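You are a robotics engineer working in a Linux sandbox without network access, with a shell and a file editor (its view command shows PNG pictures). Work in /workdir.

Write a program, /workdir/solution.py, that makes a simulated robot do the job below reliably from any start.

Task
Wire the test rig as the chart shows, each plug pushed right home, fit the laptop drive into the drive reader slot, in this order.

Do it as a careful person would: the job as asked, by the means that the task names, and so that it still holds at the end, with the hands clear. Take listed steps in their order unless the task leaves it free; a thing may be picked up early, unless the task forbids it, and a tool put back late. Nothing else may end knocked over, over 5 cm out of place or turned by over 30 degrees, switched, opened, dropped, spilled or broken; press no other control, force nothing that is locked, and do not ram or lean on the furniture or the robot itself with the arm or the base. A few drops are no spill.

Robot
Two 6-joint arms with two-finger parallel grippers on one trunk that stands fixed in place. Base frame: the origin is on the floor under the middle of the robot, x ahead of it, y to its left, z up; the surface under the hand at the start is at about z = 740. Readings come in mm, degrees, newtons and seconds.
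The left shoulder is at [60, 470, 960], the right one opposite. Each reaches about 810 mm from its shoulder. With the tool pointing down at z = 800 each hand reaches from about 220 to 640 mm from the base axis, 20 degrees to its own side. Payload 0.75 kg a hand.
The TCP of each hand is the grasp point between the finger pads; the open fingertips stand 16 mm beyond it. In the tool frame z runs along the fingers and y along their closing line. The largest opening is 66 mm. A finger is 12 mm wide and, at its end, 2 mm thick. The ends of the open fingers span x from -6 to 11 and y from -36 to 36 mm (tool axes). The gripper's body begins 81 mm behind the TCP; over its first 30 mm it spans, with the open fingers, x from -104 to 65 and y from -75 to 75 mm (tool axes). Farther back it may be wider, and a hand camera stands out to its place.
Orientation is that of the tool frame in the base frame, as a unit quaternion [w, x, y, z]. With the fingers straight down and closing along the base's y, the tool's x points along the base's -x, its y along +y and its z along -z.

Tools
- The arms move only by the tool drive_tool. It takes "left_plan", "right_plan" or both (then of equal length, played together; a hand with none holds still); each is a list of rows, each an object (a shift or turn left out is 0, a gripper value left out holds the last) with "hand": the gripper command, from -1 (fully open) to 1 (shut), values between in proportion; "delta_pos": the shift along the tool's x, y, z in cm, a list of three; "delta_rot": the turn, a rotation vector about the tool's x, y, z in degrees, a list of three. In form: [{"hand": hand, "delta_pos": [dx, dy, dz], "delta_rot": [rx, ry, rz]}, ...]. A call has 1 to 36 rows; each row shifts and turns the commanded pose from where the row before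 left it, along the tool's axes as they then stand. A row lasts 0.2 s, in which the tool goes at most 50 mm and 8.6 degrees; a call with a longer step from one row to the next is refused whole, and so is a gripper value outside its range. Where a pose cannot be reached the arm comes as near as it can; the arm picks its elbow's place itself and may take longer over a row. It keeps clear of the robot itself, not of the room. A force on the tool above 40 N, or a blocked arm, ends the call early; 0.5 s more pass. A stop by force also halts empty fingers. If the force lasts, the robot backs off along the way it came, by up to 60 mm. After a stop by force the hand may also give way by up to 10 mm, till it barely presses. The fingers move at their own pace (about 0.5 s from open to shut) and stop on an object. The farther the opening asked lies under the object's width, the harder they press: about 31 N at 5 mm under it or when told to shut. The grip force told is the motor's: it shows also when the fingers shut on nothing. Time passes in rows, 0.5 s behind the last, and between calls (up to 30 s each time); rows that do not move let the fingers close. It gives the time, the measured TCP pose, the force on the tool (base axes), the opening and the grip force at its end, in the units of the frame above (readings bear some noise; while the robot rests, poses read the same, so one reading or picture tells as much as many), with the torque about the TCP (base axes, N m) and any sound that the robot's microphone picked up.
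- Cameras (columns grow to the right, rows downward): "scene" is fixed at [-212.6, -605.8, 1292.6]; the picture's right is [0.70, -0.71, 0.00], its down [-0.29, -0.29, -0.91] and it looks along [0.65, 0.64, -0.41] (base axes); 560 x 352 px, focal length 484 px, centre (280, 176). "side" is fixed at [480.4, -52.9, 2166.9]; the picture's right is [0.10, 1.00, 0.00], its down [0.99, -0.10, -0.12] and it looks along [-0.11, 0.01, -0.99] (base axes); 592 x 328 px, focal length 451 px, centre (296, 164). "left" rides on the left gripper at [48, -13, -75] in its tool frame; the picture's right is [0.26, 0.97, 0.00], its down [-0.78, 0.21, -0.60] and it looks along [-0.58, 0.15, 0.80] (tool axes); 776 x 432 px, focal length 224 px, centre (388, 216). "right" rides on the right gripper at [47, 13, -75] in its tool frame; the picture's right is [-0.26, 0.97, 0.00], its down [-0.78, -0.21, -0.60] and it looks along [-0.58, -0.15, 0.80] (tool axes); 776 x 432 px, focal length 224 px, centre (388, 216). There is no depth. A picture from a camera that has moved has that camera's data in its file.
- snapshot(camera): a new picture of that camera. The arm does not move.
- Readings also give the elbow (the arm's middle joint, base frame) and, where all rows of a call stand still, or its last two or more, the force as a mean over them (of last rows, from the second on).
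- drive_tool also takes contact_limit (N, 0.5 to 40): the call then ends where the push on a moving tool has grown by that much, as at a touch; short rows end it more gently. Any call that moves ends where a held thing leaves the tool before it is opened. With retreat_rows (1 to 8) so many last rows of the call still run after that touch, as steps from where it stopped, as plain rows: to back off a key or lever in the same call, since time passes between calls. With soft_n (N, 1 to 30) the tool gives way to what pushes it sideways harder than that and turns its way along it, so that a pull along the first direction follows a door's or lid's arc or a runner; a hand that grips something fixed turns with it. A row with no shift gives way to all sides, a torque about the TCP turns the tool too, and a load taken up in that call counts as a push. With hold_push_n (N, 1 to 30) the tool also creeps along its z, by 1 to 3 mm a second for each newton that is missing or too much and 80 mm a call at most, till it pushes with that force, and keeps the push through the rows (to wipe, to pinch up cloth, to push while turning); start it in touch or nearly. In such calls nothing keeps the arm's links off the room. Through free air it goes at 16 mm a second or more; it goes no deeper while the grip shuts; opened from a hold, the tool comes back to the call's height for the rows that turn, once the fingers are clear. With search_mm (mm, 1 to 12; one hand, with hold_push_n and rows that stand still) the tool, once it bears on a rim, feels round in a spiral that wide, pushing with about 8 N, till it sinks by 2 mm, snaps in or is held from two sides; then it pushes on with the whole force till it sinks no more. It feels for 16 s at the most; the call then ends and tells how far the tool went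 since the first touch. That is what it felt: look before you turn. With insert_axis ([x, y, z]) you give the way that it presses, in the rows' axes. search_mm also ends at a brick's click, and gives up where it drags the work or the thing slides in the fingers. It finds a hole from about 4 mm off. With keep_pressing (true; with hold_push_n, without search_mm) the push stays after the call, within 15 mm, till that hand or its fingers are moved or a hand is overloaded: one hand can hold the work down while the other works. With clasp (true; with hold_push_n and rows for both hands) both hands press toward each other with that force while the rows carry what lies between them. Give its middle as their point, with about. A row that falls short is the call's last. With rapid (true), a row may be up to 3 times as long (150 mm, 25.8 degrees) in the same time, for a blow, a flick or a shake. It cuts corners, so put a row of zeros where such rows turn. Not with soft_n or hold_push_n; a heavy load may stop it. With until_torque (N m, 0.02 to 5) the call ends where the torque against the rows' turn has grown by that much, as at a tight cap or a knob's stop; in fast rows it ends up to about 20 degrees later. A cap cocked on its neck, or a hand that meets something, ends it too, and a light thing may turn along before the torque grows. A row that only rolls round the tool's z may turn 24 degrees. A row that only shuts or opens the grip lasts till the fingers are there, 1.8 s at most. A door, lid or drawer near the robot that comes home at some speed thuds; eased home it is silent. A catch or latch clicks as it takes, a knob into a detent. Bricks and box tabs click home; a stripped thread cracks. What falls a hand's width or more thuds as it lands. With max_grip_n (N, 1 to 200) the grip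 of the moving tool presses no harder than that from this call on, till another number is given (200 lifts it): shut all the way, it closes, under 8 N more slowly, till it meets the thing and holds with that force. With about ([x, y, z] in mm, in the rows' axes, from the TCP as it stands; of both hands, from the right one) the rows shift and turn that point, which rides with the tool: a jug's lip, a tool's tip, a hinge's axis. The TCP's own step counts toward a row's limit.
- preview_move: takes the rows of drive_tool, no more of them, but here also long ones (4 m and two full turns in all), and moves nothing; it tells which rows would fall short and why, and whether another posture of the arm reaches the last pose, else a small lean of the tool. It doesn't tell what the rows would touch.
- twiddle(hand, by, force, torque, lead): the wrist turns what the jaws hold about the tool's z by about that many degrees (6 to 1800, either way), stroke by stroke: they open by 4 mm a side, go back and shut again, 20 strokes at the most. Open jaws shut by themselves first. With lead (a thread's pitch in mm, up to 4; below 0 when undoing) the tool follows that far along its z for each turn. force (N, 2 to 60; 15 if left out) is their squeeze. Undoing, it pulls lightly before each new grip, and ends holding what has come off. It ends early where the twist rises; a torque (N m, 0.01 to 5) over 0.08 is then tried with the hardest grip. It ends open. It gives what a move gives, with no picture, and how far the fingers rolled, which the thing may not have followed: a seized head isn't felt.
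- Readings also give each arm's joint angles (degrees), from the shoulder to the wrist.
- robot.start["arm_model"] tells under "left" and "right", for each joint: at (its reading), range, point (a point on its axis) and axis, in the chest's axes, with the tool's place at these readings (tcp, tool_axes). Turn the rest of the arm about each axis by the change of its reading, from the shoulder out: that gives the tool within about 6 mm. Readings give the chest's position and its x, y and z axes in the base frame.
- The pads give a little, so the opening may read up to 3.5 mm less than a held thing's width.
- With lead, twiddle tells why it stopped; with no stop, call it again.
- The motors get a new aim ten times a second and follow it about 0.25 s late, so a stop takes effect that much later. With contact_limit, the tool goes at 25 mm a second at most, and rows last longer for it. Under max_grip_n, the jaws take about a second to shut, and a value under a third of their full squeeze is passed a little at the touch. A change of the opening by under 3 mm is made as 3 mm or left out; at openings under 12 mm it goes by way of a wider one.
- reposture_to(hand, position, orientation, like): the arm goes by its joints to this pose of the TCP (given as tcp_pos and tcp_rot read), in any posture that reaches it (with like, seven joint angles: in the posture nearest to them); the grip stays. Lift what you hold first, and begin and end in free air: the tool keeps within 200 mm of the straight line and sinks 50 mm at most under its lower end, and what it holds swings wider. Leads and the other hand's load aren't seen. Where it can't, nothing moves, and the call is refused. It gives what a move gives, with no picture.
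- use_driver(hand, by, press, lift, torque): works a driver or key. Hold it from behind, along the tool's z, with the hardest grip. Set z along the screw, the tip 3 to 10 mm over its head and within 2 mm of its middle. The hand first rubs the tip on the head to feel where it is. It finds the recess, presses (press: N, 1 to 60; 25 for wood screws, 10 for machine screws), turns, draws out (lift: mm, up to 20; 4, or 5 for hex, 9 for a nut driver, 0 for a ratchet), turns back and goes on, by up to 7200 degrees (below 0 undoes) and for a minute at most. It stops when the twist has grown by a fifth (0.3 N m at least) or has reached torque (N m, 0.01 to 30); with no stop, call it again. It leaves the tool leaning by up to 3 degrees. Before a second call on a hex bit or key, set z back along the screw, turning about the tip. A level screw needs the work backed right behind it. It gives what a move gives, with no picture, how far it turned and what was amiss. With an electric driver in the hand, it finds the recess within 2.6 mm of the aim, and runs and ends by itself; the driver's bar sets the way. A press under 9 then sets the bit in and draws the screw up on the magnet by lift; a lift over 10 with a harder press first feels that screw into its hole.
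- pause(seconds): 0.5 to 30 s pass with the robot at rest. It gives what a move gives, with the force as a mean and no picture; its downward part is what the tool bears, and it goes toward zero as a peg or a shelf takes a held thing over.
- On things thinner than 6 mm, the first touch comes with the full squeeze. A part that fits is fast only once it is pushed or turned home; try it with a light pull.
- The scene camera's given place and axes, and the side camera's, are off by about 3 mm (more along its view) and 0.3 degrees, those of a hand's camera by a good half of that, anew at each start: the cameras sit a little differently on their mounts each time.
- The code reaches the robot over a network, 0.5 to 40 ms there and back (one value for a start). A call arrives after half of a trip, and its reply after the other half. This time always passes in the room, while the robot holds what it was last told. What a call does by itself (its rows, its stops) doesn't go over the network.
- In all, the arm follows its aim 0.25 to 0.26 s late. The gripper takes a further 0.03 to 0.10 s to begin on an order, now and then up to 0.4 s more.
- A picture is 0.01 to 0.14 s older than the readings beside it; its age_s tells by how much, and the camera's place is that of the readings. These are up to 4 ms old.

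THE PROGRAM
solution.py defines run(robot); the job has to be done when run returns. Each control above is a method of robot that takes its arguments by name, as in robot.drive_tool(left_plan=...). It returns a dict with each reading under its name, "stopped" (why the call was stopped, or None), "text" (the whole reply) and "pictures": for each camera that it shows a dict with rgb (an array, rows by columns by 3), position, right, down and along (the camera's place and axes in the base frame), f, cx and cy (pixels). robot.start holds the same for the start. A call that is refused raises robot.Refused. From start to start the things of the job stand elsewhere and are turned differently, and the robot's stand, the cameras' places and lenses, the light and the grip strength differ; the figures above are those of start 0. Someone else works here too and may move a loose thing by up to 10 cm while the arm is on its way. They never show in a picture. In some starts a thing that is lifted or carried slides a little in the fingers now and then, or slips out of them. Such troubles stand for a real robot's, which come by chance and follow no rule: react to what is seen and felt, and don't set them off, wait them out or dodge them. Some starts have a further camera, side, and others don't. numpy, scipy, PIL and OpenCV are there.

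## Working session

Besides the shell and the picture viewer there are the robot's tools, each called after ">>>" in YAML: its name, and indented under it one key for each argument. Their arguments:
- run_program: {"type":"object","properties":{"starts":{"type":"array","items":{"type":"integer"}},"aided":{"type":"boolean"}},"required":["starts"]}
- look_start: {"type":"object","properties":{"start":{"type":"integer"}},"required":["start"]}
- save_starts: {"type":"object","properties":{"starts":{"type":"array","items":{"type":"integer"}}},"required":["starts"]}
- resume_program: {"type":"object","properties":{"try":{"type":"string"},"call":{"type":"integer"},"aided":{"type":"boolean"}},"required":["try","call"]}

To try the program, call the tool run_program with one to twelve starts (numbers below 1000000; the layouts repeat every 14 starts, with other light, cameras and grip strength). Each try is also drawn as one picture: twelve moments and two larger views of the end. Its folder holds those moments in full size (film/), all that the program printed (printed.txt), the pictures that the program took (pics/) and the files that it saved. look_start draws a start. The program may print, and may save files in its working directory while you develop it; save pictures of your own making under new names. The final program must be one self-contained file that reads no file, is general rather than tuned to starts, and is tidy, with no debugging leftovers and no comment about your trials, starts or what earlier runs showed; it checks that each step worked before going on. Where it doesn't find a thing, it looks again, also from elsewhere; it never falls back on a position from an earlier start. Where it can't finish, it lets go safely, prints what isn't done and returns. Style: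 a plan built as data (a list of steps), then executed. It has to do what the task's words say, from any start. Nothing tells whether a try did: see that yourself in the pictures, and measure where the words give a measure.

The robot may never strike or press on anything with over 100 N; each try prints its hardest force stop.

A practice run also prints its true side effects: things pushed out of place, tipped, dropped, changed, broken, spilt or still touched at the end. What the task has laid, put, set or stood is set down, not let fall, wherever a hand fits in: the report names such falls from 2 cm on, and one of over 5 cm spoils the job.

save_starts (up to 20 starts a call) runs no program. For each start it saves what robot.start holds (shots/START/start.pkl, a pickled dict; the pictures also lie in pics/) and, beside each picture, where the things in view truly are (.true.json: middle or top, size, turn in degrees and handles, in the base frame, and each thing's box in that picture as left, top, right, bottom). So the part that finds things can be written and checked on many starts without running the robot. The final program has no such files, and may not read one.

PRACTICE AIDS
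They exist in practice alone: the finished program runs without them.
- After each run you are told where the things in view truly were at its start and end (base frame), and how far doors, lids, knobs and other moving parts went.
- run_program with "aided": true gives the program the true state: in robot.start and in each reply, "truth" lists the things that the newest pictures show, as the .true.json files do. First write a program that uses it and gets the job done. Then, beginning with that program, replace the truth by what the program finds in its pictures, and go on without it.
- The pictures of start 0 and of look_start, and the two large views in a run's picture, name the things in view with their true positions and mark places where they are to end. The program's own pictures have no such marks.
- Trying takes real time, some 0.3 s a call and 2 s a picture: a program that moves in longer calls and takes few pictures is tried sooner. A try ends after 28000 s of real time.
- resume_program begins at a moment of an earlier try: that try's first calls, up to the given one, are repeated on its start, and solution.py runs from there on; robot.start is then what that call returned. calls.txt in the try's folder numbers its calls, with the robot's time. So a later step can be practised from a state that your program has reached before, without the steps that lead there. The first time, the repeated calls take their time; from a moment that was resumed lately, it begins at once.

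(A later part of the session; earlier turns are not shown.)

```bash
cd /workdir && cat src/c_arm.py src/d_plug.py src/e_drive.py
```

```text
# ----------------------------------------------------------------------------------------------- the arms

JOINTS = [0, 1, 3, 4, 5, 6]
STIFFNESS = np.array([4.3, 4.3, 4.8, 1.2, 3.0, 1.0])  # N m per degree
WORKING_POSTURE = np.array([52.0, 42, 87, -45, 37, 87])
BENCH_Z = 740.0
TIP_Z, TIP_X = 15.6, (-1.1, 8.7)
MOUNTS = {"left": Pose(turn([-31.15, -24.0, 72.43]), [47.3, -12.5, -75.4]),
          "right": Pose(turn([-25.67, -33.38, 100.78]), [47.3, 12.5, -75.4])}
FINGER = [np.array(piece, float) for piece in (
    [(8.7, 0, 15.6), (-1.1, 0, 15.6), (8.7, 2.3, 15.6), (18.7, 22.7, -33), (-27, 7.3, -56), (6, 7, -58)],
    [(x, y, z) for x, z in ((25, -58), (28, -50), (25, -41), (18, -36), (8, -35), (-1, -43)) for y in (5, 26.5)],
    list(itertools.product((-23, 18.5), (8, 29), (-49, -68))))]


class Trouble(Exception):
    """A step that cannot be done."""


class Arm:
    """One arm with its hand camera.

    Its joint readings are a few degrees off and its camera a few mm; both errors, and the rig's place, are
    estimated from every picture in which the fronts are recognised. Its joints trail their command by
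    friction, so each move first takes up that play in the direction in which the joint is to go.
    """

    def __init__(self, robot, side):
        self.robot, self.side, start = robot, side, robot.start
        self.sign = 1 if side == "left" else -1
        model = start["arm_model"][side]
        chest = Pose(np.transpose(start["chest axes"]), start["chest position"])
        self.zero, self.limits = np.array(model["at"])[JOINTS], np.array(model["range"])[JOINTS]
        self.pivots = chest(np.array(model["point"])[JOINTS])
        self.axes = np.array([chest.R @ unit(model["axis"][k]) for k in JOINTS])
        self.home = chest @ Pose(turn(turn_of(np.transpose(model["tool_axes"]))), model["tcp"])
        self.state = np.r_[np.zeros(12), 500, -220, BENCH_Z, 0]
        self.cover = np.diag(np.r_[1.5, 1.5, 1.5, 4, 1.5, 2.5, 1, 1, 3, 0.2, 0.2, 0.2, 30, 100, 5, 1] ** 2)
        self.grip = -1.0
        self.lag = np.zeros(6)
        self.note(start)
        self.seen_at = self.q

    def chain(self, q):
        """The tool's pose in the base frame at these joint angles, and each joint's axis and pivot."""
        pose, axes, pivots = Pose(), [], []
        for axis, pivot, angle in zip(self.axes, self.pivots, q - self.zero):
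            axes.append(pose.R @ axis)
            pivots.append(pose(pivot))
            R = turn(axis * angle)
            pose = pose @ Pose(R, pivot - R @ pivot)
        return pose @ self.home, np.array(axes), np.array(pivots)

    def solve(self, target, q):
        """Joint angles near q for a pose in the base frame, and by how many mm they fall short of it."""
        scale = np.array([1, 1, 1, 3, 3, 3])
        for _ in range(40):
            pose, axes, pivots = self.chain(q)
            miss = target.minus(pose) * scale
            if norm(miss) < 0.02:
                break
            J = np.vstack([np.radians(np.cross(axes, pose.p - pivots)).T, axes.T]) * scale[:, None]
            step = np.linalg.solve(J.T @ J + 0.02 * np.eye(6), J.T @ miss)
            q = np.clip(q + step * min(1, 25 / max(norm(step), 1e-9)), self.limits[:, 0] + 3, self.limits[:, 1] - 3)
        return q, norm(miss)

    def rig(self, state):
        return Pose(turn(EZ * state[15]), state[12:15])

    def mount(self, state):
        return MOUNTS[self.side] @ Pose(turn(state[9:12]), state[6:9])

    def tool_for(self, state):
        return self.rig(state).inv @ self.chain(self.q + state[:6])[0]

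    @property
    def tool(self):
        return self.tool_for(self.state)

    @property
    def middle(self):
        """The y of the robot's middle."""
        return -self.state[13]

    def joints_for(self, target, q):
        q, short = self.solve(self.rig(self.state) @ target, q + self.state[:6])
        return q - self.state[:6], short

    def reaches(self, target):
        """Whether the tool gets to this pose with the elbow still well bent."""
        q, short = self.joints_for(target, WORKING_POSTURE)
        return short < 0.5 and q[2] > 48

    def play(self, q):
        """How far each joint's command is ahead of it while it turns down, and while it turns up."""
        pose, axes, pivots = self.chain(q)
        ends = np.array([pivots[1], pivots[2], pivots[4], pose.p])
        levers = (ends[:-1] + ends[1:]) / 2 - pivots[1]
        load = abs(np.cross(np.array([0.8, 0.9, 0.9]) @ levers, EZ) @ axes[1]) * 9.81e-3
        return (np.array([-0.14, 0.9 - 0.3 * load, -0.55, -0.15, -0.15, -0.15]),
                np.array([0.17, 2.0 - 0.15 * load, 0.4, 0.15, 0.15, 0.15]))

    def note(self, reply):
        """Take in a reply's readings."""
        w, x, y, z = reply[self.side + "_tcp_rot"]
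        read = Pose(Rotation.from_quat([x, y, z, w]).as_matrix(), reply[self.side + "_tcp_pos"])
        q = np.array(reply[self.side + "_joint angles"])[JOINTS]
        pose, axes, pivots = self.chain(q)
        J = np.vstack([np.radians(np.cross(axes, pose.p - pivots)).T, axes.T])
        self.q = q + np.linalg.solve(J.T @ J + np.eye(6), J.T @ read.minus(pose))
        self.opening = reply[self.side + "_opening"]
        self.force = np.array(reply[self.side + "_contact_force"])
        self.stopped = reply.get("stopped")
        self.reply = reply

    def drive(self, rows, **options):
        self.note(self.robot.drive_tool(**{self.side + "_plan": rows}, **options))
        if "commanded pose is now the measured" in (self.stopped or ""):
            self.lag = np.mean(self.play(self.q), 0)

    def still(self, count):
        return [{"hand": self.grip}] * count

    def rows_for(self, step, longest):
        """Rows of so many mm at most that move the command by a step given in its own axes."""
        parts = int(max(norm(step.p), 4 * norm(turn_of(step.R))) / longest) + 1
        piece = turn_of(step.R) / parts
        return [{"hand": self.grip, "delta_pos": (turn(-piece * k) @ step.p / parts / 10).tolist(),
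                 "delta_rot": piece.tolist()} for k in range(parts)]

    def open_to(self, width):
        self.grip = float(np.clip(1 - width / 33, -1, 1))
        self.drive(self.still(3))

    def go(self, *targets, pace=25.0, opening=None, **options):
        """Move the tool along straight lines through these poses, so many mm to a row, easing in at the end."""
        if opening is not None:
            self.grip = float(np.clip(1 - opening / 33, -1, 1))
        q, lag, pose = self.q, self.lag, self.tool
        aim, rows, ways = self.chain(q + lag)[0], [], np.zeros(6)
        for target in targets:
            left = np.inf
            while left > 0:
                gap = target.minus(pose)
                length = max(norm(gap[:3]), 4 * norm(gap[3:]), 1e-6)
                stride = min(pace, max(0.5 * length, 2.0) if target is targets[-1] else pace)
                left, gap = length - stride, gap * min(1, stride / length)
                pose = pose.moved(gap[:3], gap[3:])
                wanted, short = self.joints_for(pose, q)
                if short > 2:
                    raise Trouble(f"the {self.side} arm cannot reach there")
                low, high = self.play(wanted)
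                moves = np.abs(wanted - q) > 0.03
                ways = np.where(moves, np.sign(wanted - q), ways)
                lag = np.where(ways > 0, high, np.where(ways < 0, low, np.clip(lag, low, high)))
                q = np.where(moves, wanted, q)
                step = aim.inv @ self.chain(q + lag)[0]
                rows += self.rows_for(step, np.clip(1.5 * stride, 6, 32))
                aim = aim @ step
        rows += self.still(1)
        before, planned = self.q, q + lag
        for k in range(0, len(rows), 36):
            self.drive(rows[k:k + 36], **options)
            if self.stopped:
                break
        low, high = self.play(self.q)
        turned = ways * (self.q - before) > 0.06
        self.lag = np.clip(np.where(turned, lag, planned - self.q), low - 0.3, high + 0.3)
        self.record(before, q, planned, ways)

    def record(self, *args):
        pass

    def shift(self, vector, point=(0, 0, 0), care=(1, 1, 1), pace=1.5, free=True):
        """Move a point that rides with the tool by a small step, without a commanded turn, which would jolt it."""
        pose, axes, pivots = self.chain(self.q)
        per_mm = np.linalg.inv(np.vstack([np.radians(np.cross(axes, pose.p - pivots)).T, axes.T]))[:, :3]
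        true, axes, pivots = self.chain(self.q + self.state[:6])
        effect = np.radians(np.cross(axes, true(point) - pivots)) @ self.rig(self.state).R
        low, high = self.play(self.q)
        best, chance = np.asarray(vector, float), np.random.default_rng(0)
        for scatter in (8, 3, 1, 0.3):
            trials = np.vstack([best, best + scatter * chance.normal(size=(1500, 3))])
            lag = self.lag + trials @ per_mm.T
            moved = lag - np.clip(lag, low, high)
            cost = ((((moved @ effect - vector) * care) ** 2).sum(1) + 0.5 * ((moved @ axes) ** 2).sum(1)
                    + 0.005 * ((trials - vector) ** 2).sum(1))
            best = trials[np.argmin(cost)]
        count = min(int(norm(best) / pace) + 1, 34)
        step = self.chain(self.q + self.lag)[0].R.T @ best / count / 10
        before, planned = self.q, self.q + self.lag + per_mm @ best
        self.drive([{"hand": self.grip, "delta_pos": step.tolist()}] * count + self.still(1))
        ways = np.sign(per_mm @ best)
        if free:
            edge = np.where(ways > 0, high, low)
            self.lag = np.where(ways * (self.q - before) > 0.1, edge, np.clip(planned - self.q, low, high))
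        elif not self.stopped:
            self.lag = planned - self.q
        self.record(before, before + moved[np.argmin(cost)], planned, ways)  # dbg

    def press(self, force, point):
        """Push with this force through a point that rides with the tool, each joint's command leading by its share."""
        true, axes, pivots = self.chain(self.q + self.state[:6])
        force, levers = self.rig(self.state).R @ force, np.cross(axes, true(point) - pivots)
        ways = np.linalg.solve(np.vstack([np.radians(levers).T, axes.T]), np.r_[unit(force), 0, 0, 0])
        low, high = self.play(self.q)
        lag = low + (high - low) * np.clip(0.5 + ways / 0.06, 0, 1) + levers @ force / 1000 / STIFFNESS
        step, planned = self.chain(self.q + self.lag)[0].inv @ self.chain(self.q + lag)[0], self.q + lag
        self.drive(self.rows_for(step, 3.0) + self.still(1))
        if not self.stopped:
            self.lag = planned - self.q

    def settle(self, place, point=(0, 0, 0), care=(1, 1, 1), within=0.6, tries=4):
        """Shift until a point that rides with the tool is so many mm from a place. Tells whether it got there."""
        for attempt in range(tries + 1):
            miss = place - self.tool(point)
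            if norm(miss * care) < within:
                return True
            if attempt < tries:
                self.shift(miss, point, care)
        return False

    def update(self, miss, noise):
        """A Kalman step: miss(state) should be zero but for noise with this covariance."""
        state = self.state
        for _ in range(3):
            value, H = jacobian(miss, state)
            gain = self.cover @ H.T @ np.linalg.inv(H @ self.cover @ H.T + noise)
            state = self.state - gain @ (value + H @ (self.state - state))
        self.state, self.cover = state, self.cover - gain @ H @ self.cover

    def snapshot(self):
        """A picture with the camera's expected pose; the fingers are masked."""
        view = View(self.robot.snapshot(camera=self.side)["pictures"][self.side], self.tool @ self.mount(self.state))
        hidden = np.zeros(view.grey.shape, np.uint8)
        for piece, side in itertools.product(FINGER, (-1, 1)):
            pixels = view.project((piece + EY * self.opening / 2) * [1, side, 1], self.mount(self.state))
            cv2.fillConvexPoly(hidden, cv2.convexHull(np.round(pixels.clip(-3000, 3000)).astype(np.int32)), 1)
        view.free = cv2.dilate(hidden, np.ones((3, 3), np.uint8)) == 0
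        return view

    def find_fingers(self):
        """Measure the camera's place on its mount from the fingers' outline against a light background."""
        view = self.snapshot()
        view.free[:] = True
        front, back, base, ridge = (8.7, 0, 15.6), (-1.1, 0, 15.6), (-22.8, 6.1, -44.1), (13.8, 12.7, -9.1)
        edges = np.vstack([strokes(front, back, 6, 0.25), strokes(back, base, 14),
                           strokes(ridge, (8.7, 2.3, 15.6), 10)]) + EY * self.opening / 2
        edges = np.vstack([edges[:, ::-1], edges * [1, -1, 1]])
        spread = np.array([1, 1, 3.5, 0.2, 0.2, 0.2])
        fit = fit_outline(view, -view.grey / 60, lambda x: view.project(edges, self.mount(np.r_[np.zeros(6), x])),
                          spread)
        if np.nanmean(fit.found) < 0.8:
            return False
        self.update(lambda state: state[6:12] - fit.x, 2 * fit.cover)
        return True

    def look(self, fronts):
        """A picture; where it shows the fronts, its pose and the arm's calibration are corrected by them."""
        view = self.snapshot()
        self.cover[:6, :6] += np.diag(0.03 ** 2 + (0.006 * np.abs(self.q - self.seen_at)) ** 2)
        self.seen_at = self.q
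        camera = lambda state: self.tool_for(state) @ self.mount(state)
        H = jacobian(lambda state: camera(state)(EZ * 120), self.state)[1]
        doubt = 1.0 + 2 * np.sqrt(np.trace(H @ self.cover @ H.T))
        expected = view.pose
        if doubt < 12 and fronts.locate(view, doubt) or fronts.search(view):
            noise = 2 * view.cover + np.diag(np.repeat([0.2, 0.08], 3) ** 2)
            self.update(lambda state: camera(state).minus(view.pose), noise)
            view.surprise, view.raw = view.pose.minus(expected), view.pose
            view.pose = camera(self.state)
        view.doubt = doubt
        return view


# ---------------------------------------------------------------------------------------------- the plugs

Sight = namedtuple("Sight", "pose quality cover")


class Plug:
    """A kind of plug. Its frame lies in the middle of its body's front face, with x towards the nose."""

    def __init__(self, tint, length, width, height, nose, corner=0.8, boot=(10.5, 3.65, 2.8)):
        self.tint, self.length, self.width, self.height, self.nose = np.float32(tint), length, width, height, nose
        self.round = corner > 3
        angles = np.radians(np.arange(7.5, 360, 15))
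        ring = np.c_[0 * angles, np.cos(angles), np.sin(angles)]
        core = np.sign(ring) * [0, width / 2 - corner, height / 2 - corner]
        self.body = np.vstack([core + ring * (corner - inset) - EX * depth for depth, inset in
                               ((0, 0.8), (0.25, 0.25), (0.8, 0), (length - 0.8, 0), (length - 0.25, 0.25), (length, 0.8))])
        self.boot = np.vstack([ring * boot[1] - EX * length, ring * boot[2] - EX * (length + boot[0])])

    def shade(self, view):
        """An image that is about 1 higher on this plug than on the bench."""
        return view.rgb / view.white @ self.tint

    def edges(self, view, pose):
        """Strokes along the outline of body and boot, in the plug's frame."""
        hulls = []
        for solid in (self.body, self.boot):
            pixels = view.project(pose(solid)).astype(np.float32)
            order = cv2.convexHull(pixels, returnPoints=False)[:, 0]
            hulls.append((solid[np.r_[order, order[0]]], pixels[np.r_[order, order[0]]]))
        found = []
        for (points, pixels), (_, other) in zip(hulls, hulls[::-1]):
            run = np.r_[0, np.cumsum(np.linalg.norm(np.diff(pixels, axis=0), axis=1))]
            stops = np.linspace(0, run[-1], int(np.clip(run[-1] / 2, 20, 80)), endpoint=False)[:, None] + [-1.5, 0, 0.02, 1.5]
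            walk = np.stack([np.interp(stops, run, column, period=run[-1]) for column in points.T], -1)
            seen = view.project(pose(walk))
            steps = np.diff(seen @ [1, 1j], axis=1)
            straight = np.abs(np.angle(steps[:, 2] / steps[:, 0])) < 0.4
            apart = np.array([cv2.pointPolygonTest(other, tuple(pixel), True) < -2 for pixel in seen[:, 1]])
            found.append(walk[straight & apart & (walk[:, 1, 0] > self.boot[-1, 0] + 1)][:, 1:3])
        return np.vstack(found)

    def fit(self, view, pose, spread):
        """The pose that lays the outline on the picture, within so many mm and degrees along the plug's own axes."""
        edges = self.edges(view, pose)
        placed = lambda x: pose @ Pose(turn(x[3:]), x[:3])
        fit = fit_outline(view, self.shade(view), lambda x: view.project(placed(x)(edges)), np.array(spread, float))
        return placed(fit.x), fit

    def measure(self, view, pose, spread):
        pose, fit = self.fit(view, pose, spread)
        seen = ~np.isnan(fit.found)
        return Sight(pose, np.nansum(fit.found) / max(seen.sum(), 0.6 * len(seen), 12), fit.cover)

    def mask(self, view):
        """For each pixel, from 0 to 1, whether it has this lead's colour."""
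        light = view.rgb / view.white
        if self.tint.sum() < -1:
            return np.clip((0.5 - light.max(2)) / 0.15, 0, 1) * np.clip(3 - 10 * np.ptp(light, axis=2) / 0.5, 0, 1)
        return np.clip(light @ self.tint / (light.mean(2) + 0.1) / 0.4 - 0.9, 0, 1)

    def find(self, view):
        """The poses of the plugs of this kind that the picture shows lying on the bench, with their quality."""
        mask, cell = self.mask(view) * view.free, 1.5
        spots = np.stack(np.meshgrid(np.arange(-230, 12, cell), np.arange(-330, 650, cell), [0], indexing="ij"), -1)[:, :, 0]
        spots = spots[:, np.abs(spots[0, :, 1] - view.pose.p[1]) < 300]
        plan = np.minimum(*(view.sample(mask, view.project(spots + EZ * (self.height / 2 + k))) for k in (-2, 2)))
        offsets = (np.arange(-22, 23)[:, None] + 1j * np.arange(-22, 23)) * cell
        yaws, scores = np.arange(0, 360, 10), []
        for yaw in yaws:
            local = offsets * np.exp(-1j * np.radians(yaw))
            along, across = local.real, np.abs(local.imag)
            beyond = np.maximum(np.abs(along) - self.length / 2, across - self.width / 2)
            body, boot = beyond < -1, (along < 0) & (beyond > 0) & (beyond < 10) & (across < 2)
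            around = (beyond > 3) & (beyond < 8) & ((along > 0) | (across > 6))
            scores.append(cv2.filter2D(plan, -1, 0.85 * body / body.sum() + 0.15 * boot / boot.sum() - around / around.sum()))
        best, found = np.max(scores, 0), []
        for _ in range(8):
            peak = np.unravel_index(np.argmax(best), best.shape)
            if best[peak] < 0.55:
                break
            yaw = yaws[np.argmax([score[peak] for score in scores])]
            best[np.linalg.norm(spots - spots[peak], axis=2) < 15] = 0
            tries = []
            for way in (yaw, yaw + 180):
                pose = Pose(turn(EZ * way), spots[peak] + EZ * self.height / 2) @ Pose(p=EX * self.length / 2)
                tries.append(self.measure(view, pose, (3, 2, 0.3, 1, 1, 7)))
            found.append(max(tries, key=lambda sight: sight.quality))
        kept = []
        for sight in sorted(found, key=lambda sight: -sight.quality):
            if sight.quality > 0.72 and all(norm(self.middle(sight.pose) - self.middle(k.pose)) > 24 for k in kept):
                kept.append(sight)
        return kept

    def middle(self, pose):
        return pose(-EX * (self.length / 2 + 3))


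PLUGS = {"black": Plug([-0.55, -0.55, -0.55], 31, 19.3, 11, 10),
         "red": Plug([1.5, -0.75, -0.75], 30, 11.7, 11.7, 10, corner=5.85),
         "blue": Plug([-1.0, -0.5, 1.5], 29, 15.4, 10, 10.5),
         "green": Plug([-1.2, 2.4, -1.2], 27, 14.4, 13, 14.5)}

# ---------------------------------------------------------------------------------------------- the drive

# The drive's frame lies in its middle, with z up and the label facing -x.
DRIVE_SIZE = np.array([7.0, 70.0, 100.0])
DRIVE_FOOT = np.array([0, 0, -50.0])
LABEL = np.array([(-3.5, 29, -40), (-3.5, 29, 40), (-3.5, -29, 40), (-3.5, -29, -40)])
STANDING_Z = 55.0
SLOT = np.array([44.0, 0.0, 71.0])
SLOT_RIM = 91.0


def measure_drive(view, pose, spread, lowest=-50):
    """The drive's pose by the outline of its label, of which all below a level is hidden."""
    edges = np.vstack([strokes(a, b, 20) for a, b in zip(LABEL, np.roll(LABEL, -1, 0))])
    edges = edges[edges[:, 0, 2] > lowest]
    placed = lambda x: pose @ Pose(turn(x[3:]), x[:3])
    fit = fit_outline(view, view.rgb[..., 0] / view.white[0] * 1.3, lambda x: view.project(placed(x)(edges)),
                      np.array(spread, float))
    return Sight(placed(fit.x), np.nansum(fit.found) / max(np.isfinite(fit.found).sum(), 0.5 * len(edges)), fit.cover)


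def find_drive(view, level, xs, ys, yaws):
    """The upright drive, sought at these places by its label's orange stripe, or None."""
    light = cv2.GaussianBlur(view.rgb / view.white, (0, 0), 1.0)
    red, green, blue = np.moveaxis(light, 2, 0)
    orange = np.clip((red - blue) / red.clip(0.3) / 0.5, 0, 1) * (np.abs(green / red.clip(0.3) - 0.55) < 0.2)
    paper = np.clip(light.min(2) / 0.8, 0, 1)
    probes = [(orange, 1.0, (18, 25), (-10, 5, 20, 35)), (orange, -1.0, (9, 34), (-10, 5, 20, 35)),
              (paper, 0.7, (-25, -10, 8), (-10, 20, 36)), (paper, -0.7, (-25, -10, 5, 20), (45,)),
              (paper, -0.3, (-32,), (0, 20, 40))]
    places = np.stack(np.meshgrid(xs, ys, [level]), -1).reshape(-1, 1, 3)
    scores = np.zeros((len(yaws), len(places)))
    for score, yaw in zip(scores, yaws):
        for image, weight, across, up in probes:
            points = np.array(list(itertools.product([-3.5], across, up))) @ turn(EZ * yaw).T
            score += weight * view.sample(np.float32(image * view.free), view.project(places + points)).mean(1)
    way, place = np.unravel_index(np.argmax(scores), scores.shape)
    sight = measure_drive(view, Pose(turn(EZ * yaws[way]), places[place, 0]), (4, 4, 0.5, 0.7, 0.7, 8), -15)
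    return sight if scores[way, place] > 0.8 and sight.quality > 0.7 else None
```

```bash
cd /workdir && cat src/y_dbg.txt build.py sm.py vv.py; head -c 600 src/ink.txt
```

```text
import pickle, time
LOG=dict(views=[],moves=[],notes=[],calls=[])
def r1(v,n=1): return np.round(v,n).tolist()
class Spy:
    def __init__(s,robot):
        s.r=robot; s.start=robot.start; s.Refused=robot.Refused; s.truth={}; s.calls=0; s.see(robot.start); s.tag=None; s.t=0
    def see(s,r):
        if r.get('truth'): s.last_truth=r['truth']
    def __getattr__(s,n):
        f=getattr(s.r,n)
        def g(**kw):
            r=f(**kw); s.calls+=1; s.see(r); s.last=r; s.t=r.get('t',s.t); LOG['calls'].append((n,kw,{k:v for k,v in r.items() if k not in('pictures','truth')},s.tag)); return r
        return g
_snap=Arm.snapshot
def snapshot(self):
    v=_snap(self); p=self.robot.last['pictures'][self.side]
    d=dict(png=cv2.imencode('.png',p['rgb'])[1],f=p['f'],cx=p['cx'],cy=p['cy'],side=self.side,tag=self.robot.tag,call=self.robot.calls,q=self.q.copy(),opening=self.opening,prior=(v.pose.R,v.pose.p),truth=self.robot.last.get('truth'),state0=self.state.copy(),cover0=self.cover.copy(),given=p['position'],mount=(self.mount(self.state).R,self.mount(self.state).p),pose=(v.pose.R,v.pose.p),located=False)
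    LOG['views'].append(d); v.log=d; return v
Arm.snapshot=snapshot
_look=Arm.look
def look(self,*a,**k):
    v=_look(self,*a,**k); v.log.update(pose=(v.pose.R,v.pose.p),located=v.located,state=self.state.copy(),doubt=v.doubt,tool=(self.tool.R,self.tool.p))
    if v.located: v.log.update(surprise=v.surprise,raw=(v.raw.R,v.raw.p),cover=v.cover,matches=len(v.matches))
    return v
Arm.look=look
def record(self,before,q,planned,ways): LOG['moves'].append(dict(side=self.side,before=before,want=q,planned=planned,ways=ways,got=self.q.copy(),stopped=self.stopped,call=self.robot.calls,tag=self.robot.tag))
Arm.record=record
def dump(robot):
    LOG['start']={k:v for k,v in robot.start.items() if k!='pictures'}
    pickle.dump(LOG,open('log.pkl','wb'))
def say(v): print('  look',v.log['tag'],len(LOG['views'])-1,'doubt %.1f'%v.doubt,(len(v.matches),r1(v.surprise)) if v.located else 'NOT LOCATED')
def to_base(arm,p): return arm.rig(arm.state)(p)
_log=open('log.txt','w'); _print=print
def log(*a,**k): _print(*a,**k,file=_log,flush=True)
def print(*a): log('\n!!',*a,'call',LOG and len(LOG['calls']),'view',len(LOG['views'])); _print(*a)
_run=run
def run(robot):
    robot=Spy(robot)
    try: _run(robot)
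    finally: dump(robot)
import glob,sys
s=''.join(open(f).read() for f in sorted(glob.glob('/workdir/src/[a-y]_*.py'))).replace('@INK@',open('/workdir/src/ink.txt').read())
open('/workdir/core.py','w').write(s)
if len(sys.argv)>1:
    t=(s+''.join(open(f).read() for f in sys.argv[1:])).rstrip()+'\n'
    compile(t,'solution.py','exec'); open('/workdir/solution.py','w').write(t)
import sys,re,glob
for f in sorted(sum((glob.glob(f'/workdir/runs/{a}*/log.txt') for a in sys.argv[1:]),[])):
    print('#####',f.split('/')[-2])
    for l in open(f):
        l=l.rstrip()
        if l.startswith('  at'):
            pts=re.findall(r' (\d+) \[([-\d.]+), ([-\d.]+), ([-\d.]+)\] (\d+)',l)
            head=l[:l.index('>')] if '>' in l else l
            m=re.search(r'> (\[.*?\])',l)
            print(head.replace(', ',','),m and m.group(1).replace(', ',','),' '.join(f'{p[1]}/{p[4]}' for p in pts),pts and (pts[-1][2],pts[-1][3]),'snap' if 'snap' in l else '','STOP' if 'STOP' in l else '')
        elif l.startswith('  hold'):
            if 'SLID' in l: print(l)
        elif l.startswith((' above',' near')):
            if float(l.split()[-1])<.85: print(l)
        elif l.startswith('check'):
            if float(l.split()[-2])<.9: print(l)
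        elif l.startswith((' grasp',)):
            if float(l.split()[3])>.3: print(l)
        elif l and not l.startswith(('survey',' drive',' held')): print(l.replace(', ',','))
# usage: vv.py cols zoom run:id,id run:id ...
import sys
from tools import *
import glob
n=int(sys.argv[1]); k=float(sys.argv[2]); ims=[]
for a in sys.argv[3:]:
    r,ids=a.split(':'); r=glob.glob(f'/workdir/runs/{r}')[0].split('/')[-1]; V=runlog(r)['views']
    if ids=='': print([(i,v['tag']) for i,v in enumerate(V)]); continue
    for i in map(int,ids.split(',')):
        im=rgb_of(V[i])
        im=up(im[40:270,258:518][::-1,::-1],k) if k>1 else cv2.resize(im[::-1,::-1][100:,100:700],None,fx=k,fy=k,interpolation=cv2.INTER_AREA)
        ims.append(label((255*(im/255.)**.75).astype('u1'),f"{r[4:]} {i} {V[i]['tag']}"))
if ims: save('tmp/f.png',grid(ims,n))
iVBORw0KGgoAAAANSUhEUgAAC7gAAAEYAQAAAADkAoZ0AAAUN0lEQVR42u2dwY7kOHKGKdBY9mFgHgwYY2BR3KNvNuDLHgrJeZR5BsOHPhSSKvShj/0I
/Sos1GH3DXxcNvowx1F7DuZiOaIjgpRSylJmKbMztzzV8c/mVkuVpUx9okLBYDAoBIvFYrFYLBaLxWKxWCwWi8VisVgsFovFYrFYLBaLxWKxWCwWi8Vi
sVgsFovFYrFYLBaL9VuRy0GYHJRXXdO53DcZdoiNkN620t9q2mRdgXuCV1RBReSeZc6RuAfrZdgA944hXUFZ9fBKErjLzv1bkvm/04S7+MjYr6Ik+gZe
hftWCNmJvnIPyF2xmbkS920ThZOdjjLcEfftjLtnRtdQFBZQ26bTaeBuK/dOeuZ+Pe5Ggkdzz9z/7txV5a72uEe2M9fmroH7rfIz7pvE7f263L3QbbzZ
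DNw3hfvtHXO/6nMVuft4c6P8durP3G7YzlyT+2bHHTquwL32m25vuL1f1X/XA/fW5STTfwzcDXO/nnqZiPvb2xtN3Mf4zK1m7leMz+RI3O9u9cA9DNzf
Mfcrcu/UyB2fqzn
```

>>> run_program:
  starts: [21,22,23,24,25,26,27,19,20]

```text
start 21: the program ran to its end; ended at 521 s after 332 calls; force stops 0; side effects: none; picture: runs/020_start21/film.png
truly, at the start (base frame, mm): black video lead middle [354.0, 203.0, 743.0]; black plug middle [393.0, 282.0, 745.0], turned -58.0 degrees; black plug middle [442.0, 204.0, 745.0], turned -58.0 degrees; red power lead middle [302.0, 106.0, 742.0]; red plug middle [386.0, 129.0, 746.0], turned -106.0 degrees; red plug middle [361.0, 42.0, 746.0], turned -106.0 degrees; blue usb lead middle [376.0, -71.0, 743.0]; blue plug middle [440.0, -12.0, 745.0], turned -79.0 degrees; blue plug middle [458.0, -102.0, 745.0], turned -79.0 degrees; green network lead middle [387.0, -260.0, 743.0]; green plug middle [475.0, -243.0, 746.0], turned -110.0 degrees; green plug middle [444.0, -330.0, 746.0], turned -110.0 degrees; laptop drive middle [430.0, -404.0, 795.0], turned -162.0 degrees; drive reader slot top [541.0, -195.0, 811.0], turned -90.0 degrees; drive holder middle [430.0, -404.0, 753.0], turned -162.0 degrees; wiring chart middle [693.0, -93.0, 873.0], turned -91.0 degrees
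truly, at the end (base frame, mm): black video lead middle [415.0, 156.0, 771.0]; black plug middle [482.0, 244.0, 778.0], turned -89.0 degrees; black plug middle [482.0, 70.0, 778.0], turned -92.0 degrees; red power lead middle [409.0, 80.0, 770.0]; red plug middle [483.0, 134.0, 778.0], turned -91.0 degrees; red plug middle [484.0, 27.0, 778.0], turned -90.0 degrees; blue usb lead middle [411.0, -126.0, 768.0]; blue plug middle [483.0, -58.0, 778.0], turned -88.0 degrees; blue plug middle [483.0, -194.0, 778.0], turned -92.0 degrees; green network lead middle [420.0, -195.0, 772.0]; green plug middle [486.0, -99.0, 778.0], turned -90.0 degrees; green plug middle [486.0, -291.0, 779.0], turned -90.0 degrees; laptop drive middle [540.0, -195.0, 861.0], turned -90.0 degrees; drive reader slot top [541.0, -195.0, 811.0], turned -90.0 degrees; drive holder middle [430.0, -404.0, 753.0], turned -162.0 degrees; battery shell middle [346.0, -545.0, 747.0], turned -2.0 degrees

start 22: the program ran to its end; ended at 525 s after 330 calls; force stops 0; side effects: none; picture: runs/020_start22/film.png
truly, at the start (base frame, mm): black video lead middle [352.0, 322.0, 743.0]; black plug middle [436.0, 348.0, 745.0], turned -104.0 degrees; black plug middle [413.0, 259.0, 745.0], turned -104.0 degrees; red power lead middle [351.0, 55.0, 743.0]; red plug middle [419.0, 112.0, 746.0], turned -81.0 degrees; red plug middle [433.0, 21.0, 746.0], turned -81.0 degrees; blue usb lead middle [334.0, -108.0, 744.0]; blue plug middle [419.0, -47.0, 745.0], turned -76.0 degrees; blue plug middle [399.0, -163.0, 749.0], turned -94.0 degrees; green network lead middle [360.0, -187.0, 743.0]; green plug middle [457.0, -187.0, 746.0], turned -117.0 degrees; green plug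 middle [391.0, -272.0, 746.0], turned -127.0 degrees; laptop drive middle [400.0, -390.0, 795.0], turned -144.0 degrees; drive reader slot top [541.0, -195.0, 811.0], turned -90.0 degrees; drive holder middle [400.0, -390.0, 753.0], turned -144.0 degrees
truly, at the end (base frame, mm): black video lead middle [427.0, 147.0, 764.0]; black plug middle [482.0, 70.0, 778.0], turned -91.0 degrees; black plug middle [483.0, 245.0, 778.0], turned -90.0 degrees; red power lead middle [415.0, 79.0, 772.0]; red plug middle [484.0, 134.0, 778.0], turned -90.0 degrees; red plug middle [484.0, 27.0, 778.0], turned -90.0 degrees; blue usb lead middle [412.0, -125.0, 769.0]; blue plug middle [483.0, -57.0, 778.0], turned -90.0 degrees; blue plug middle [484.0, -195.0, 778.0], turned -90.0 degrees; green network lead middle [421.0, -195.0, 767.0]; green plug middle [486.0, -100.0, 778.0], turned -88.0 degrees; green plug middle [486.0, -291.0, 778.0], turned -90.0 degrees; laptop drive middle [542.0, -195.0, 861.0], turned -89.0 degrees; drive reader slot top [541.0, -195.0, 811.0], turned -90.0 degrees; drive holder middle [400.0, -390.0, 753.0], turned -144.0 degrees; battery shell middle [346.0, -545.0, 747.0], turned -2.0 degrees

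start 23: the program ran to its end; ended at 557 s after 353 calls; force stops 1, the hardest at 40 N; side effects: none; picture: runs/020_start23/film.png
truly, at the start (base frame, mm): black video lead middle [387.0, 153.0, 743.0]; black plug middle [431.0, 230.0, 745.0], turned -61.0 degrees; black plug middle [475.0, 149.0, 745.0], turned -61.0 degrees; red power lead middle [374.0, -48.0, 743.0]; red plug middle [449.0, -1.0, 746.0], turned -89.0 degrees; red plug middle [450.0, -93.0, 746.0], turned -89.0 degrees; blue usb lead middle [369.0, -219.0, 745.0]; blue plug middle [428.0, -142.0, 745.0], turned -75.0 degrees; blue plug middle [452.0, -231.0, 745.0], turned -75.0 degrees; green network lead middle [344.0, -336.0, 743.0]; green plug middle [386.0, -257.0, 746.0], turned -58.0 degrees; green plug middle [434.0, -335.0, 746.0], turned -58.0 degrees; laptop drive middle [400.0, -434.0, 795.0], turned -132.0 degrees; drive reader slot top [541.0, -245.0, 811.0], turned -90.0 degrees; drive holder middle [400.0, -434.0, 753.0], turned -132.0 degrees; wiring chart middle [711.0, -80.0, 873.0], turned -87.0 degrees
truly, at the end (base frame, mm): black video lead middle [415.0, 105.0, 772.0]; black plug middle [482.0, 195.0, 778.0], turned -88.0 degrees; black plug middle [482.0, 20.0, 778.0], turned -91.0 degrees; red power lead middle [409.0, 31.0, 769.0]; red plug middle [484.0, 84.0, 778.0], turned -90.0 degrees; red plug middle [484.0, -23.0, 778.0], turned -90.0 degrees; blue usb lead middle [410.0, -187.0, 771.0]; blue plug middle [483.0, -107.0, 778.0], turned -89.0 degrees; blue plug middle [484.0, -245.0, 778.0], turned -90.0 degrees; green network lead middle [421.0, -245.0, 767.0]; green plug middle [486.0, -150.0, 778.0], turned -88.0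 degrees; green plug middle [486.0, -341.0, 778.0], turned -90.0 degrees; laptop drive middle [542.0, -245.0, 861.0], turned -89.0 degrees; drive reader slot top [541.0, -245.0, 811.0], turned -90.0 degrees; drive holder middle [400.0, -434.0, 753.0], turned -132.0 degrees; caddy middle [417.0, 575.0, 755.0], turned -90.0 degrees

start 24: the program ran to its end; ended at 531 s after 335 calls; force stops 0; side effects: none; picture: runs/020_start24/film.png
truly, at the start (base frame, mm): black video lead middle [384.0, 248.0, 743.0]; black plug middle [469.0, 267.0, 745.0], turned -109.0 degrees; black plug middle [440.0, 180.0, 745.0], turned -109.0 degrees; red power lead middle [328.0, 79.0, 743.0]; red plug middle [396.0, 135.0, 746.0], turned -83.0 degrees; red plug middle [408.0, 43.0, 746.0], turned -83.0 degrees; blue usb lead middle [395.0, -40.0, 743.0]; blue plug middle [473.0, 1.0, 745.0], turned -93.0 degrees; blue plug middle [467.0, -90.0, 745.0], turned -93.0 degrees; green network lead middle [297.0, -183.0, 742.0]; green plug middle [380.0, -150.0, 746.0], turned -99.0 degrees; green plug middle [365.0, -241.0, 746.0], turned -99.0 degrees; laptop drive middle [437.0, -380.0, 795.0], turned -97.0 degrees; drive reader slot top [541.0, -195.0, 811.0], turned -90.0 degrees; drive holder middle [437.0, -380.0, 753.0], turned -97.0 degrees; battery shell middle [346.0, -545.0, 747.0], turned -2.0 degrees
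truly, at the end (base frame, mm): black video lead middle [415.0, 155.0, 771.0]; black plug middle [481.0, 244.0, 778.0], turned -89.0 degrees; black plug middle [482.0, 69.0, 778.0], turned -90.0 degrees; red power lead middle [409.0, 81.0, 770.0]; red plug middle [484.0, 134.0, 779.0], turned -91.0 degrees; red plug middle [484.0, 27.0, 778.0], turned -90.0 degrees; blue usb lead middle [434.0, -101.0, 789.0]; blue plug middle [483.0, -57.0, 778.0], turned -90.0 degrees; blue plug middle [481.0, -190.0, 779.0], turned -105.0 degrees; green network lead middle [421.0, -196.0, 768.0]; green plug middle [487.0, -99.0, 778.0], turned -90.0 degrees; green plug middle [486.0, -290.0, 778.0], turned -93.0 degrees; laptop drive middle [541.0, -195.0, 861.0], turned -89.0 degrees; drive reader slot top [541.0, -195.0, 811.0], turned -90.0 degrees; drive holder middle [437.0, -380.0, 753.0], turned -97.0 degrees; battery shell middle [346.0, -545.0, 747.0], turned -2.0 degrees

start 25: the program ran to its end; ended at 540 s after 344 calls; force stops 0; side effects: none; picture: runs/020_start25/film.png
truly, at the start (base frame, mm): black video lead middle [317.0, 227.0, 744.0]; black plug middle [359.0, 303.0, 745.0], turned -61.0 degrees; black plug middle [405.0, 224.0, 746.0], turned -61.0 degrees; red power lead middle [358.0, 151.0, 743.0]; red plug middle [443.0, 174.0, 746.0], turned -107.0 degrees; red plug middle [417.0, 85.0, 746.0], turned -107.0 degrees; blue usb lead middle [389.0, -50.0, 743.0]; blue plug middle [477.0, -43.0, 745.0], turned -117.0 degrees; blue plug middle [435.0, -125.0, 745.0], turned -117.0 degrees; green network lead middle [387.0, -283.0, 743.0]; green plug middle [454.0, -224.0, 746.0], turned -79.0 degrees; green plug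 middle [471.0, -314.0, 746.0], turned -79.0 degrees; laptop drive middle [406.0, -394.0, 795.0], turned -118.0 degrees; drive reader slot top [541.0, -195.0, 811.0], turned -90.0 degrees; drive holder middle [406.0, -394.0, 753.0], turned -118.0 degrees; battery shell middle [346.0, -545.0, 747.0], turned -2.0 degrees
truly, at the end (base frame, mm): black video lead middle [415.0, 156.0, 771.0]; black plug middle [482.0, 245.0, 778.0], turned -90.0 degrees; black plug middle [482.0, 70.0, 778.0], turned -92.0 degrees; red power lead middle [409.0, 81.0, 769.0]; red plug middle [484.0, 134.0, 778.0], turned -90.0 degrees; red plug middle [484.0, 27.0, 778.0], turned -90.0 degrees; blue usb lead middle [412.0, -125.0, 768.0]; blue plug middle [483.0, -57.0, 778.0], turned -90.0 degrees; blue plug middle [483.0, -195.0, 778.0], turned -90.0 degrees; green network lead middle [420.0, -197.0, 771.0]; green plug middle [486.0, -100.0, 778.0], turned -87.0 degrees; green plug middle [487.0, -291.0, 778.0], turned -90.0 degrees; laptop drive middle [542.0, -196.0, 861.0], turned -89.0 degrees; drive reader slot top [541.0, -195.0, 811.0], turned -90.0 degrees; drive holder middle [406.0, -395.0, 753.0], turned -117.0 degrees; battery shell middle [346.0, -545.0, 747.0], turned -2.0 degrees

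start 26: the program ran to its end; ended at 770 s after 476 calls; force stops 0; side effects: none; picture: runs/020_start26/film.png
truly, at the start (base frame, mm): black video lead middle [344.0, 280.0, 743.0]; black plug middle [406.0, 343.0, 745.0], turned -76.0 degrees; black plug middle [428.0, 254.0, 745.0], turned -76.0 degrees; red power lead middle [308.0, 84.0, 742.0]; red plug middle [355.0, 155.0, 746.0], turned -68.0 degrees; red plug middle [400.0, 71.0, 746.0], turned -69.0 degrees; blue usb lead middle [343.0, 0.0, 744.0]; blue plug middle [425.0, 13.0, 745.0], turned -116.0 degrees; blue plug middle [396.0, -75.0, 745.0], turned -115.0 degrees; green network lead middle [349.0, -221.0, 743.0]; green plug middle [434.0, -191.0, 746.0], turned -102.0 degrees; green plug middle [415.0, -282.0, 746.0], turned -101.0 degrees; laptop drive middle [414.0, -374.0, 795.0], turned -138.0 degrees; drive reader slot top [541.0, -195.0, 811.0], turned -90.0 degrees; drive holder middle [414.0, -374.0, 753.0], turned -138.0 degrees; wiring chart middle [696.0, 37.0, 873.0], turned -94.0 degrees
truly, at the end (base frame, mm): black video lead middle [417.0, 156.0, 769.0]; black plug middle [482.0, 245.0, 778.0], turned -90.0 degrees; black plug middle [482.0, 69.0, 778.0], turned -90.0 degrees; red power lead middle [441.0, 101.0, 769.0]; red plug middle [484.0, 27.0, 779.0], turned -91.0 degrees; red plug middle [483.0, 134.0, 779.0], turned -91.0 degrees; blue usb lead middle [411.0, -125.0, 769.0]; blue plug middle [483.0, -57.0, 777.0], turned -90.0 degrees; blue plug middle [483.0, -195.0, 778.0], turned -91.0 degrees; green network lead middle [421.0, -195.0, 768.0]; green plug middle [486.0, -100.0, 778.0], turned -88.0 degrees; green plug middle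 [486.0, -291.0, 778.0], turned -90.0 degrees; laptop drive middle [542.0, -195.0, 861.0], turned -90.0 degrees; drive reader slot top [541.0, -195.0, 811.0], turned -90.0 degrees; drive holder middle [413.0, -375.0, 753.0], turned -138.0 degrees; battery shell middle [346.0, -545.0, 747.0], turned -2.0 degrees
Trouble with the blue lead into the test computer's USB 3 socket: the fingers did not get down beside its plug
Trouble with the blue lead into the test computer's USB 3 socket: the fingers did not get down beside its plug
Trouble with the blue lead into the test computer's USB 3 socket: the fingers did not get down beside its plug
Trouble with the blue lead into the test computer's USB 3 socket: the fingers did not get down beside its plug
Trouble with the red lead into the power unit's 19 V socket: its plug lies out of reach
Trouble with the red lead into the power unit's 19 V socket: its plug lies out of reach
Trouble with the red lead into the power unit's 19 V socket: the fingers did not get down beside its plug
Trouble with the red lead into the power unit's 19 V socket: the fingers did not get down beside its plug

start 27: the program ran to its end; ended at 602 s after 396 calls; force stops 0; side effects: none; picture: runs/020_start27/film.png
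truly, at the start (base frame, mm): black video lead middle [387.0, 317.0, 743.0]; black plug middle [475.0, 322.0, 745.0], turned -118.0 degrees; black plug middle [432.0, 241.0, 745.0], turned -118.0 degrees; red power lead middle [376.0, 83.0, 743.0]; red plug middle [432.0, 151.0, 746.0], turned -71.0 degrees; red plug middle [462.0, 64.0, 746.0], turned -71.0 degrees; blue usb lead middle [355.0, -5.0, 744.0]; blue plug middle [442.0, 7.0, 746.0], turned -114.0 degrees; blue plug middle [404.0, -80.0, 745.0], turned -116.0 degrees; green network lead middle [389.0, -181.0, 743.0]; green plug middle [477.0, -172.0, 746.0], turned -116.0 degrees; green plug middle [440.0, -255.0, 746.0], turned -115.0 degrees; laptop drive middle [438.0, -401.0, 795.0], turned -145.0 degrees; drive reader slot top [542.0, -195.0, 811.0], turned -90.0 degrees; wiring chart middle [704.0, -78.0, 873.0], turned -88.0 degrees; drive holder middle [438.0, -401.0, 753.0], turned -145.0 degrees
truly, at the end (base frame, mm): black video lead middle [415.0, 155.0, 772.0]; black plug middle [482.0, 245.0, 778.0], turned -89.0 degrees; black plug middle [482.0, 69.0, 778.0], turned -90.0 degrees; red power lead middle [409.0, 80.0, 771.0]; red plug middle [483.0, 134.0, 779.0], turned -90.0 degrees; red plug middle [482.0, 27.0, 779.0], turned -90.0 degrees; blue usb lead middle [411.0, -126.0, 770.0]; blue plug middle [484.0, -57.0, 778.0], turned -90.0 degrees; blue plug middle [484.0, -195.0, 778.0], turned -90.0 degrees; green network lead middle [442.0, -205.0, 788.0]; green plug middle [486.0, -100.0, 778.0], turned -87.0 degrees; green plug middle [487.0, -291.0, 778.0], turned -91.0 degrees; laptop drive middle [541.0, -196.0, 861.0], turned -90.0 degrees; drive reader slot top [542.0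, -195.0, 811.0], turned -90.0 degrees; drive holder middle [437.0, -401.0, 753.0], turned -145.0 degrees; battery shell middle [346.0, -545.0, 747.0], turned -2.0 degrees

start 19: the program ran to its end; ended at 674 s after 424 calls; force stops 0; side effects: none; picture: runs/020_start19/film.png
truly, at the start (base frame, mm): black video lead middle [386.0, 192.0, 743.0]; black plug middle [453.0, 249.0, 745.0], turned -81.0 degrees; black plug middle [468.0, 158.0, 745.0], turned -81.0 degrees; red power lead middle [304.0, 137.0, 742.0]; red plug middle [390.0, 157.0, 746.0], turned -108.0 degrees; red plug middle [362.0, 70.0, 746.0], turned -108.0 degrees; blue usb lead middle [339.0, -50.0, 743.0]; blue plug middle [411.0, 1.0, 745.0], turned -86.0 degrees; blue plug middle [417.0, -90.0, 745.0], turned -86.0 degrees; green network lead middle [332.0, -230.0, 743.0]; green plug middle [380.0, -155.0, 746.0], turned -63.0 degrees; green plug middle [421.0, -237.0, 746.0], turned -63.0 degrees; laptop drive middle [421.0, -398.0, 795.0], turned -125.0 degrees; drive reader slot top [542.0, -195.0, 811.0], turned -90.0 degrees; drive holder middle [421.0, -398.0, 753.0], turned -125.0 degrees
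truly, at the end (base frame, mm): black video lead middle [416.0, 156.0, 768.0]; black plug middle [482.0, 245.0, 778.0], turned -90.0 degrees; black plug middle [482.0, 70.0, 778.0], turned -90.0 degrees; red power lead middle [409.0, 81.0, 770.0]; red plug middle [484.0, 134.0, 778.0], turned -90.0 degrees; red plug middle [483.0, 27.0, 778.0], turned -90.0 degrees; blue usb lead middle [412.0, -126.0, 767.0]; blue plug middle [483.0, -57.0, 778.0], turned -90.0 degrees; blue plug middle [484.0, -195.0, 778.0], turned -90.0 degrees; green network lead middle [420.0, -197.0, 770.0]; green plug middle [486.0, -99.0, 778.0], turned -90.0 degrees; green plug middle [486.0, -290.0, 778.0], turned -91.0 degrees; laptop drive middle [543.0, -194.0, 861.0], turned -90.0 degrees; drive reader slot top [542.0, -195.0, 811.0], turned -90.0 degrees; drive holder middle [421.0, -398.0, 753.0], turned -125.0 degrees; battery shell middle [346.0, -545.0, 747.0], turned -2.0 degrees
Trouble with the drive into the reader's slot: the drive would not go into the slot
Trouble with the drive into the reader's slot: the drive was not found
Trouble with the drive into the reader's slot: the drive was not found
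Trouble with the drive into the reader's slot: the drive was not found
Not done: the drive into the reader's slot

start 20: the program ran to its end; ended at 633 s after 409 calls; force stops 1, the hardest at 40 N; side effects: none; picture: runs/020_start20/film.png
truly, at the start (base frame, mm): black video lead middle [354.0, 210.0, 743.0]; black plug middle [409.0, 279.0, 745.0], turned -70.0 degrees; black plug middle [441.0, 193.0, 745.0], turned -70.0 degrees; red power lead middle [401.0, 30.0, 743.0]; red plug middle [478.0, 73.0, 746.0], turned -92.0 degrees; red plug middle [474.0, -19.0, 746.0], turned -92.0 degrees; blue usb lead middle [353.0, 2.0, 744.0]; blue plug middle [439.0, 20.0, 745.0], turned -109.0 degrees; blue plug middle [408.0, -66.0, 745.0], turned -110.0 degrees; green network lead middle [339.0, -220.0, 743.0]; green plug middle [398.0, -152.0, 746.0], turned -72.0 degrees; green plug middle [427.0, -239.0, 746.0], turned -72.0 degrees; laptop drive middle [428.0, -371.0, 795.0], turned -111.0 degrees; drive reader slot top [541.0, -195.0, 811.0], turned -90.0 degrees; wiring chart middle [704.0, 14.0, 873.0], turned -92.0 degrees; drive holder middle [428.0, -371.0, 753.0], turned -111.0 degrees
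truly, at the end (base frame, mm): black video lead middle [416.0, 156.0, 772.0]; black plug middle [482.0, 245.0, 778.0], turned -90.0 degrees; black plug middle [482.0, 69.0, 778.0], turned -91.0 degrees; red power lead middle [409.0, 80.0, 769.0]; red plug middle [484.0, 134.0, 778.0], turned -89.0 degrees; red plug middle [484.0, 27.0, 778.0], turned -90.0 degrees; blue usb lead middle [411.0, -126.0, 769.0]; blue plug middle [483.0, -57.0, 778.0], turned -90.0 degrees; blue plug middle [483.0, -195.0, 778.0], turned -90.0 degrees; green network lead middle [422.0, -197.0, 765.0]; green plug middle [486.0, -99.0, 777.0], turned -90.0 degrees; green plug middle [486.0, -290.0, 778.0], turned -91.0 degrees; laptop drive middle [541.0, -186.0, 860.0], turned -90.0 degrees; drive reader slot top [541.0, -195.0, 811.0], turned -90.0 degrees; drive holder middle [427.0, -371.0, 753.0], turned -110.0 degrees; battery shell middle [346.0, -545.0, 747.0], turned -2.0 degrees
Trouble with the drive into the reader's slot: the drive would not go into the slot
Trouble with the drive into the reader's slot: the drive was not found
Trouble with the drive into the reader's slot: the drive was not found
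Trouble with the drive into the reader's slot: the drive was not found
Not done: the drive into the reader's slot
```

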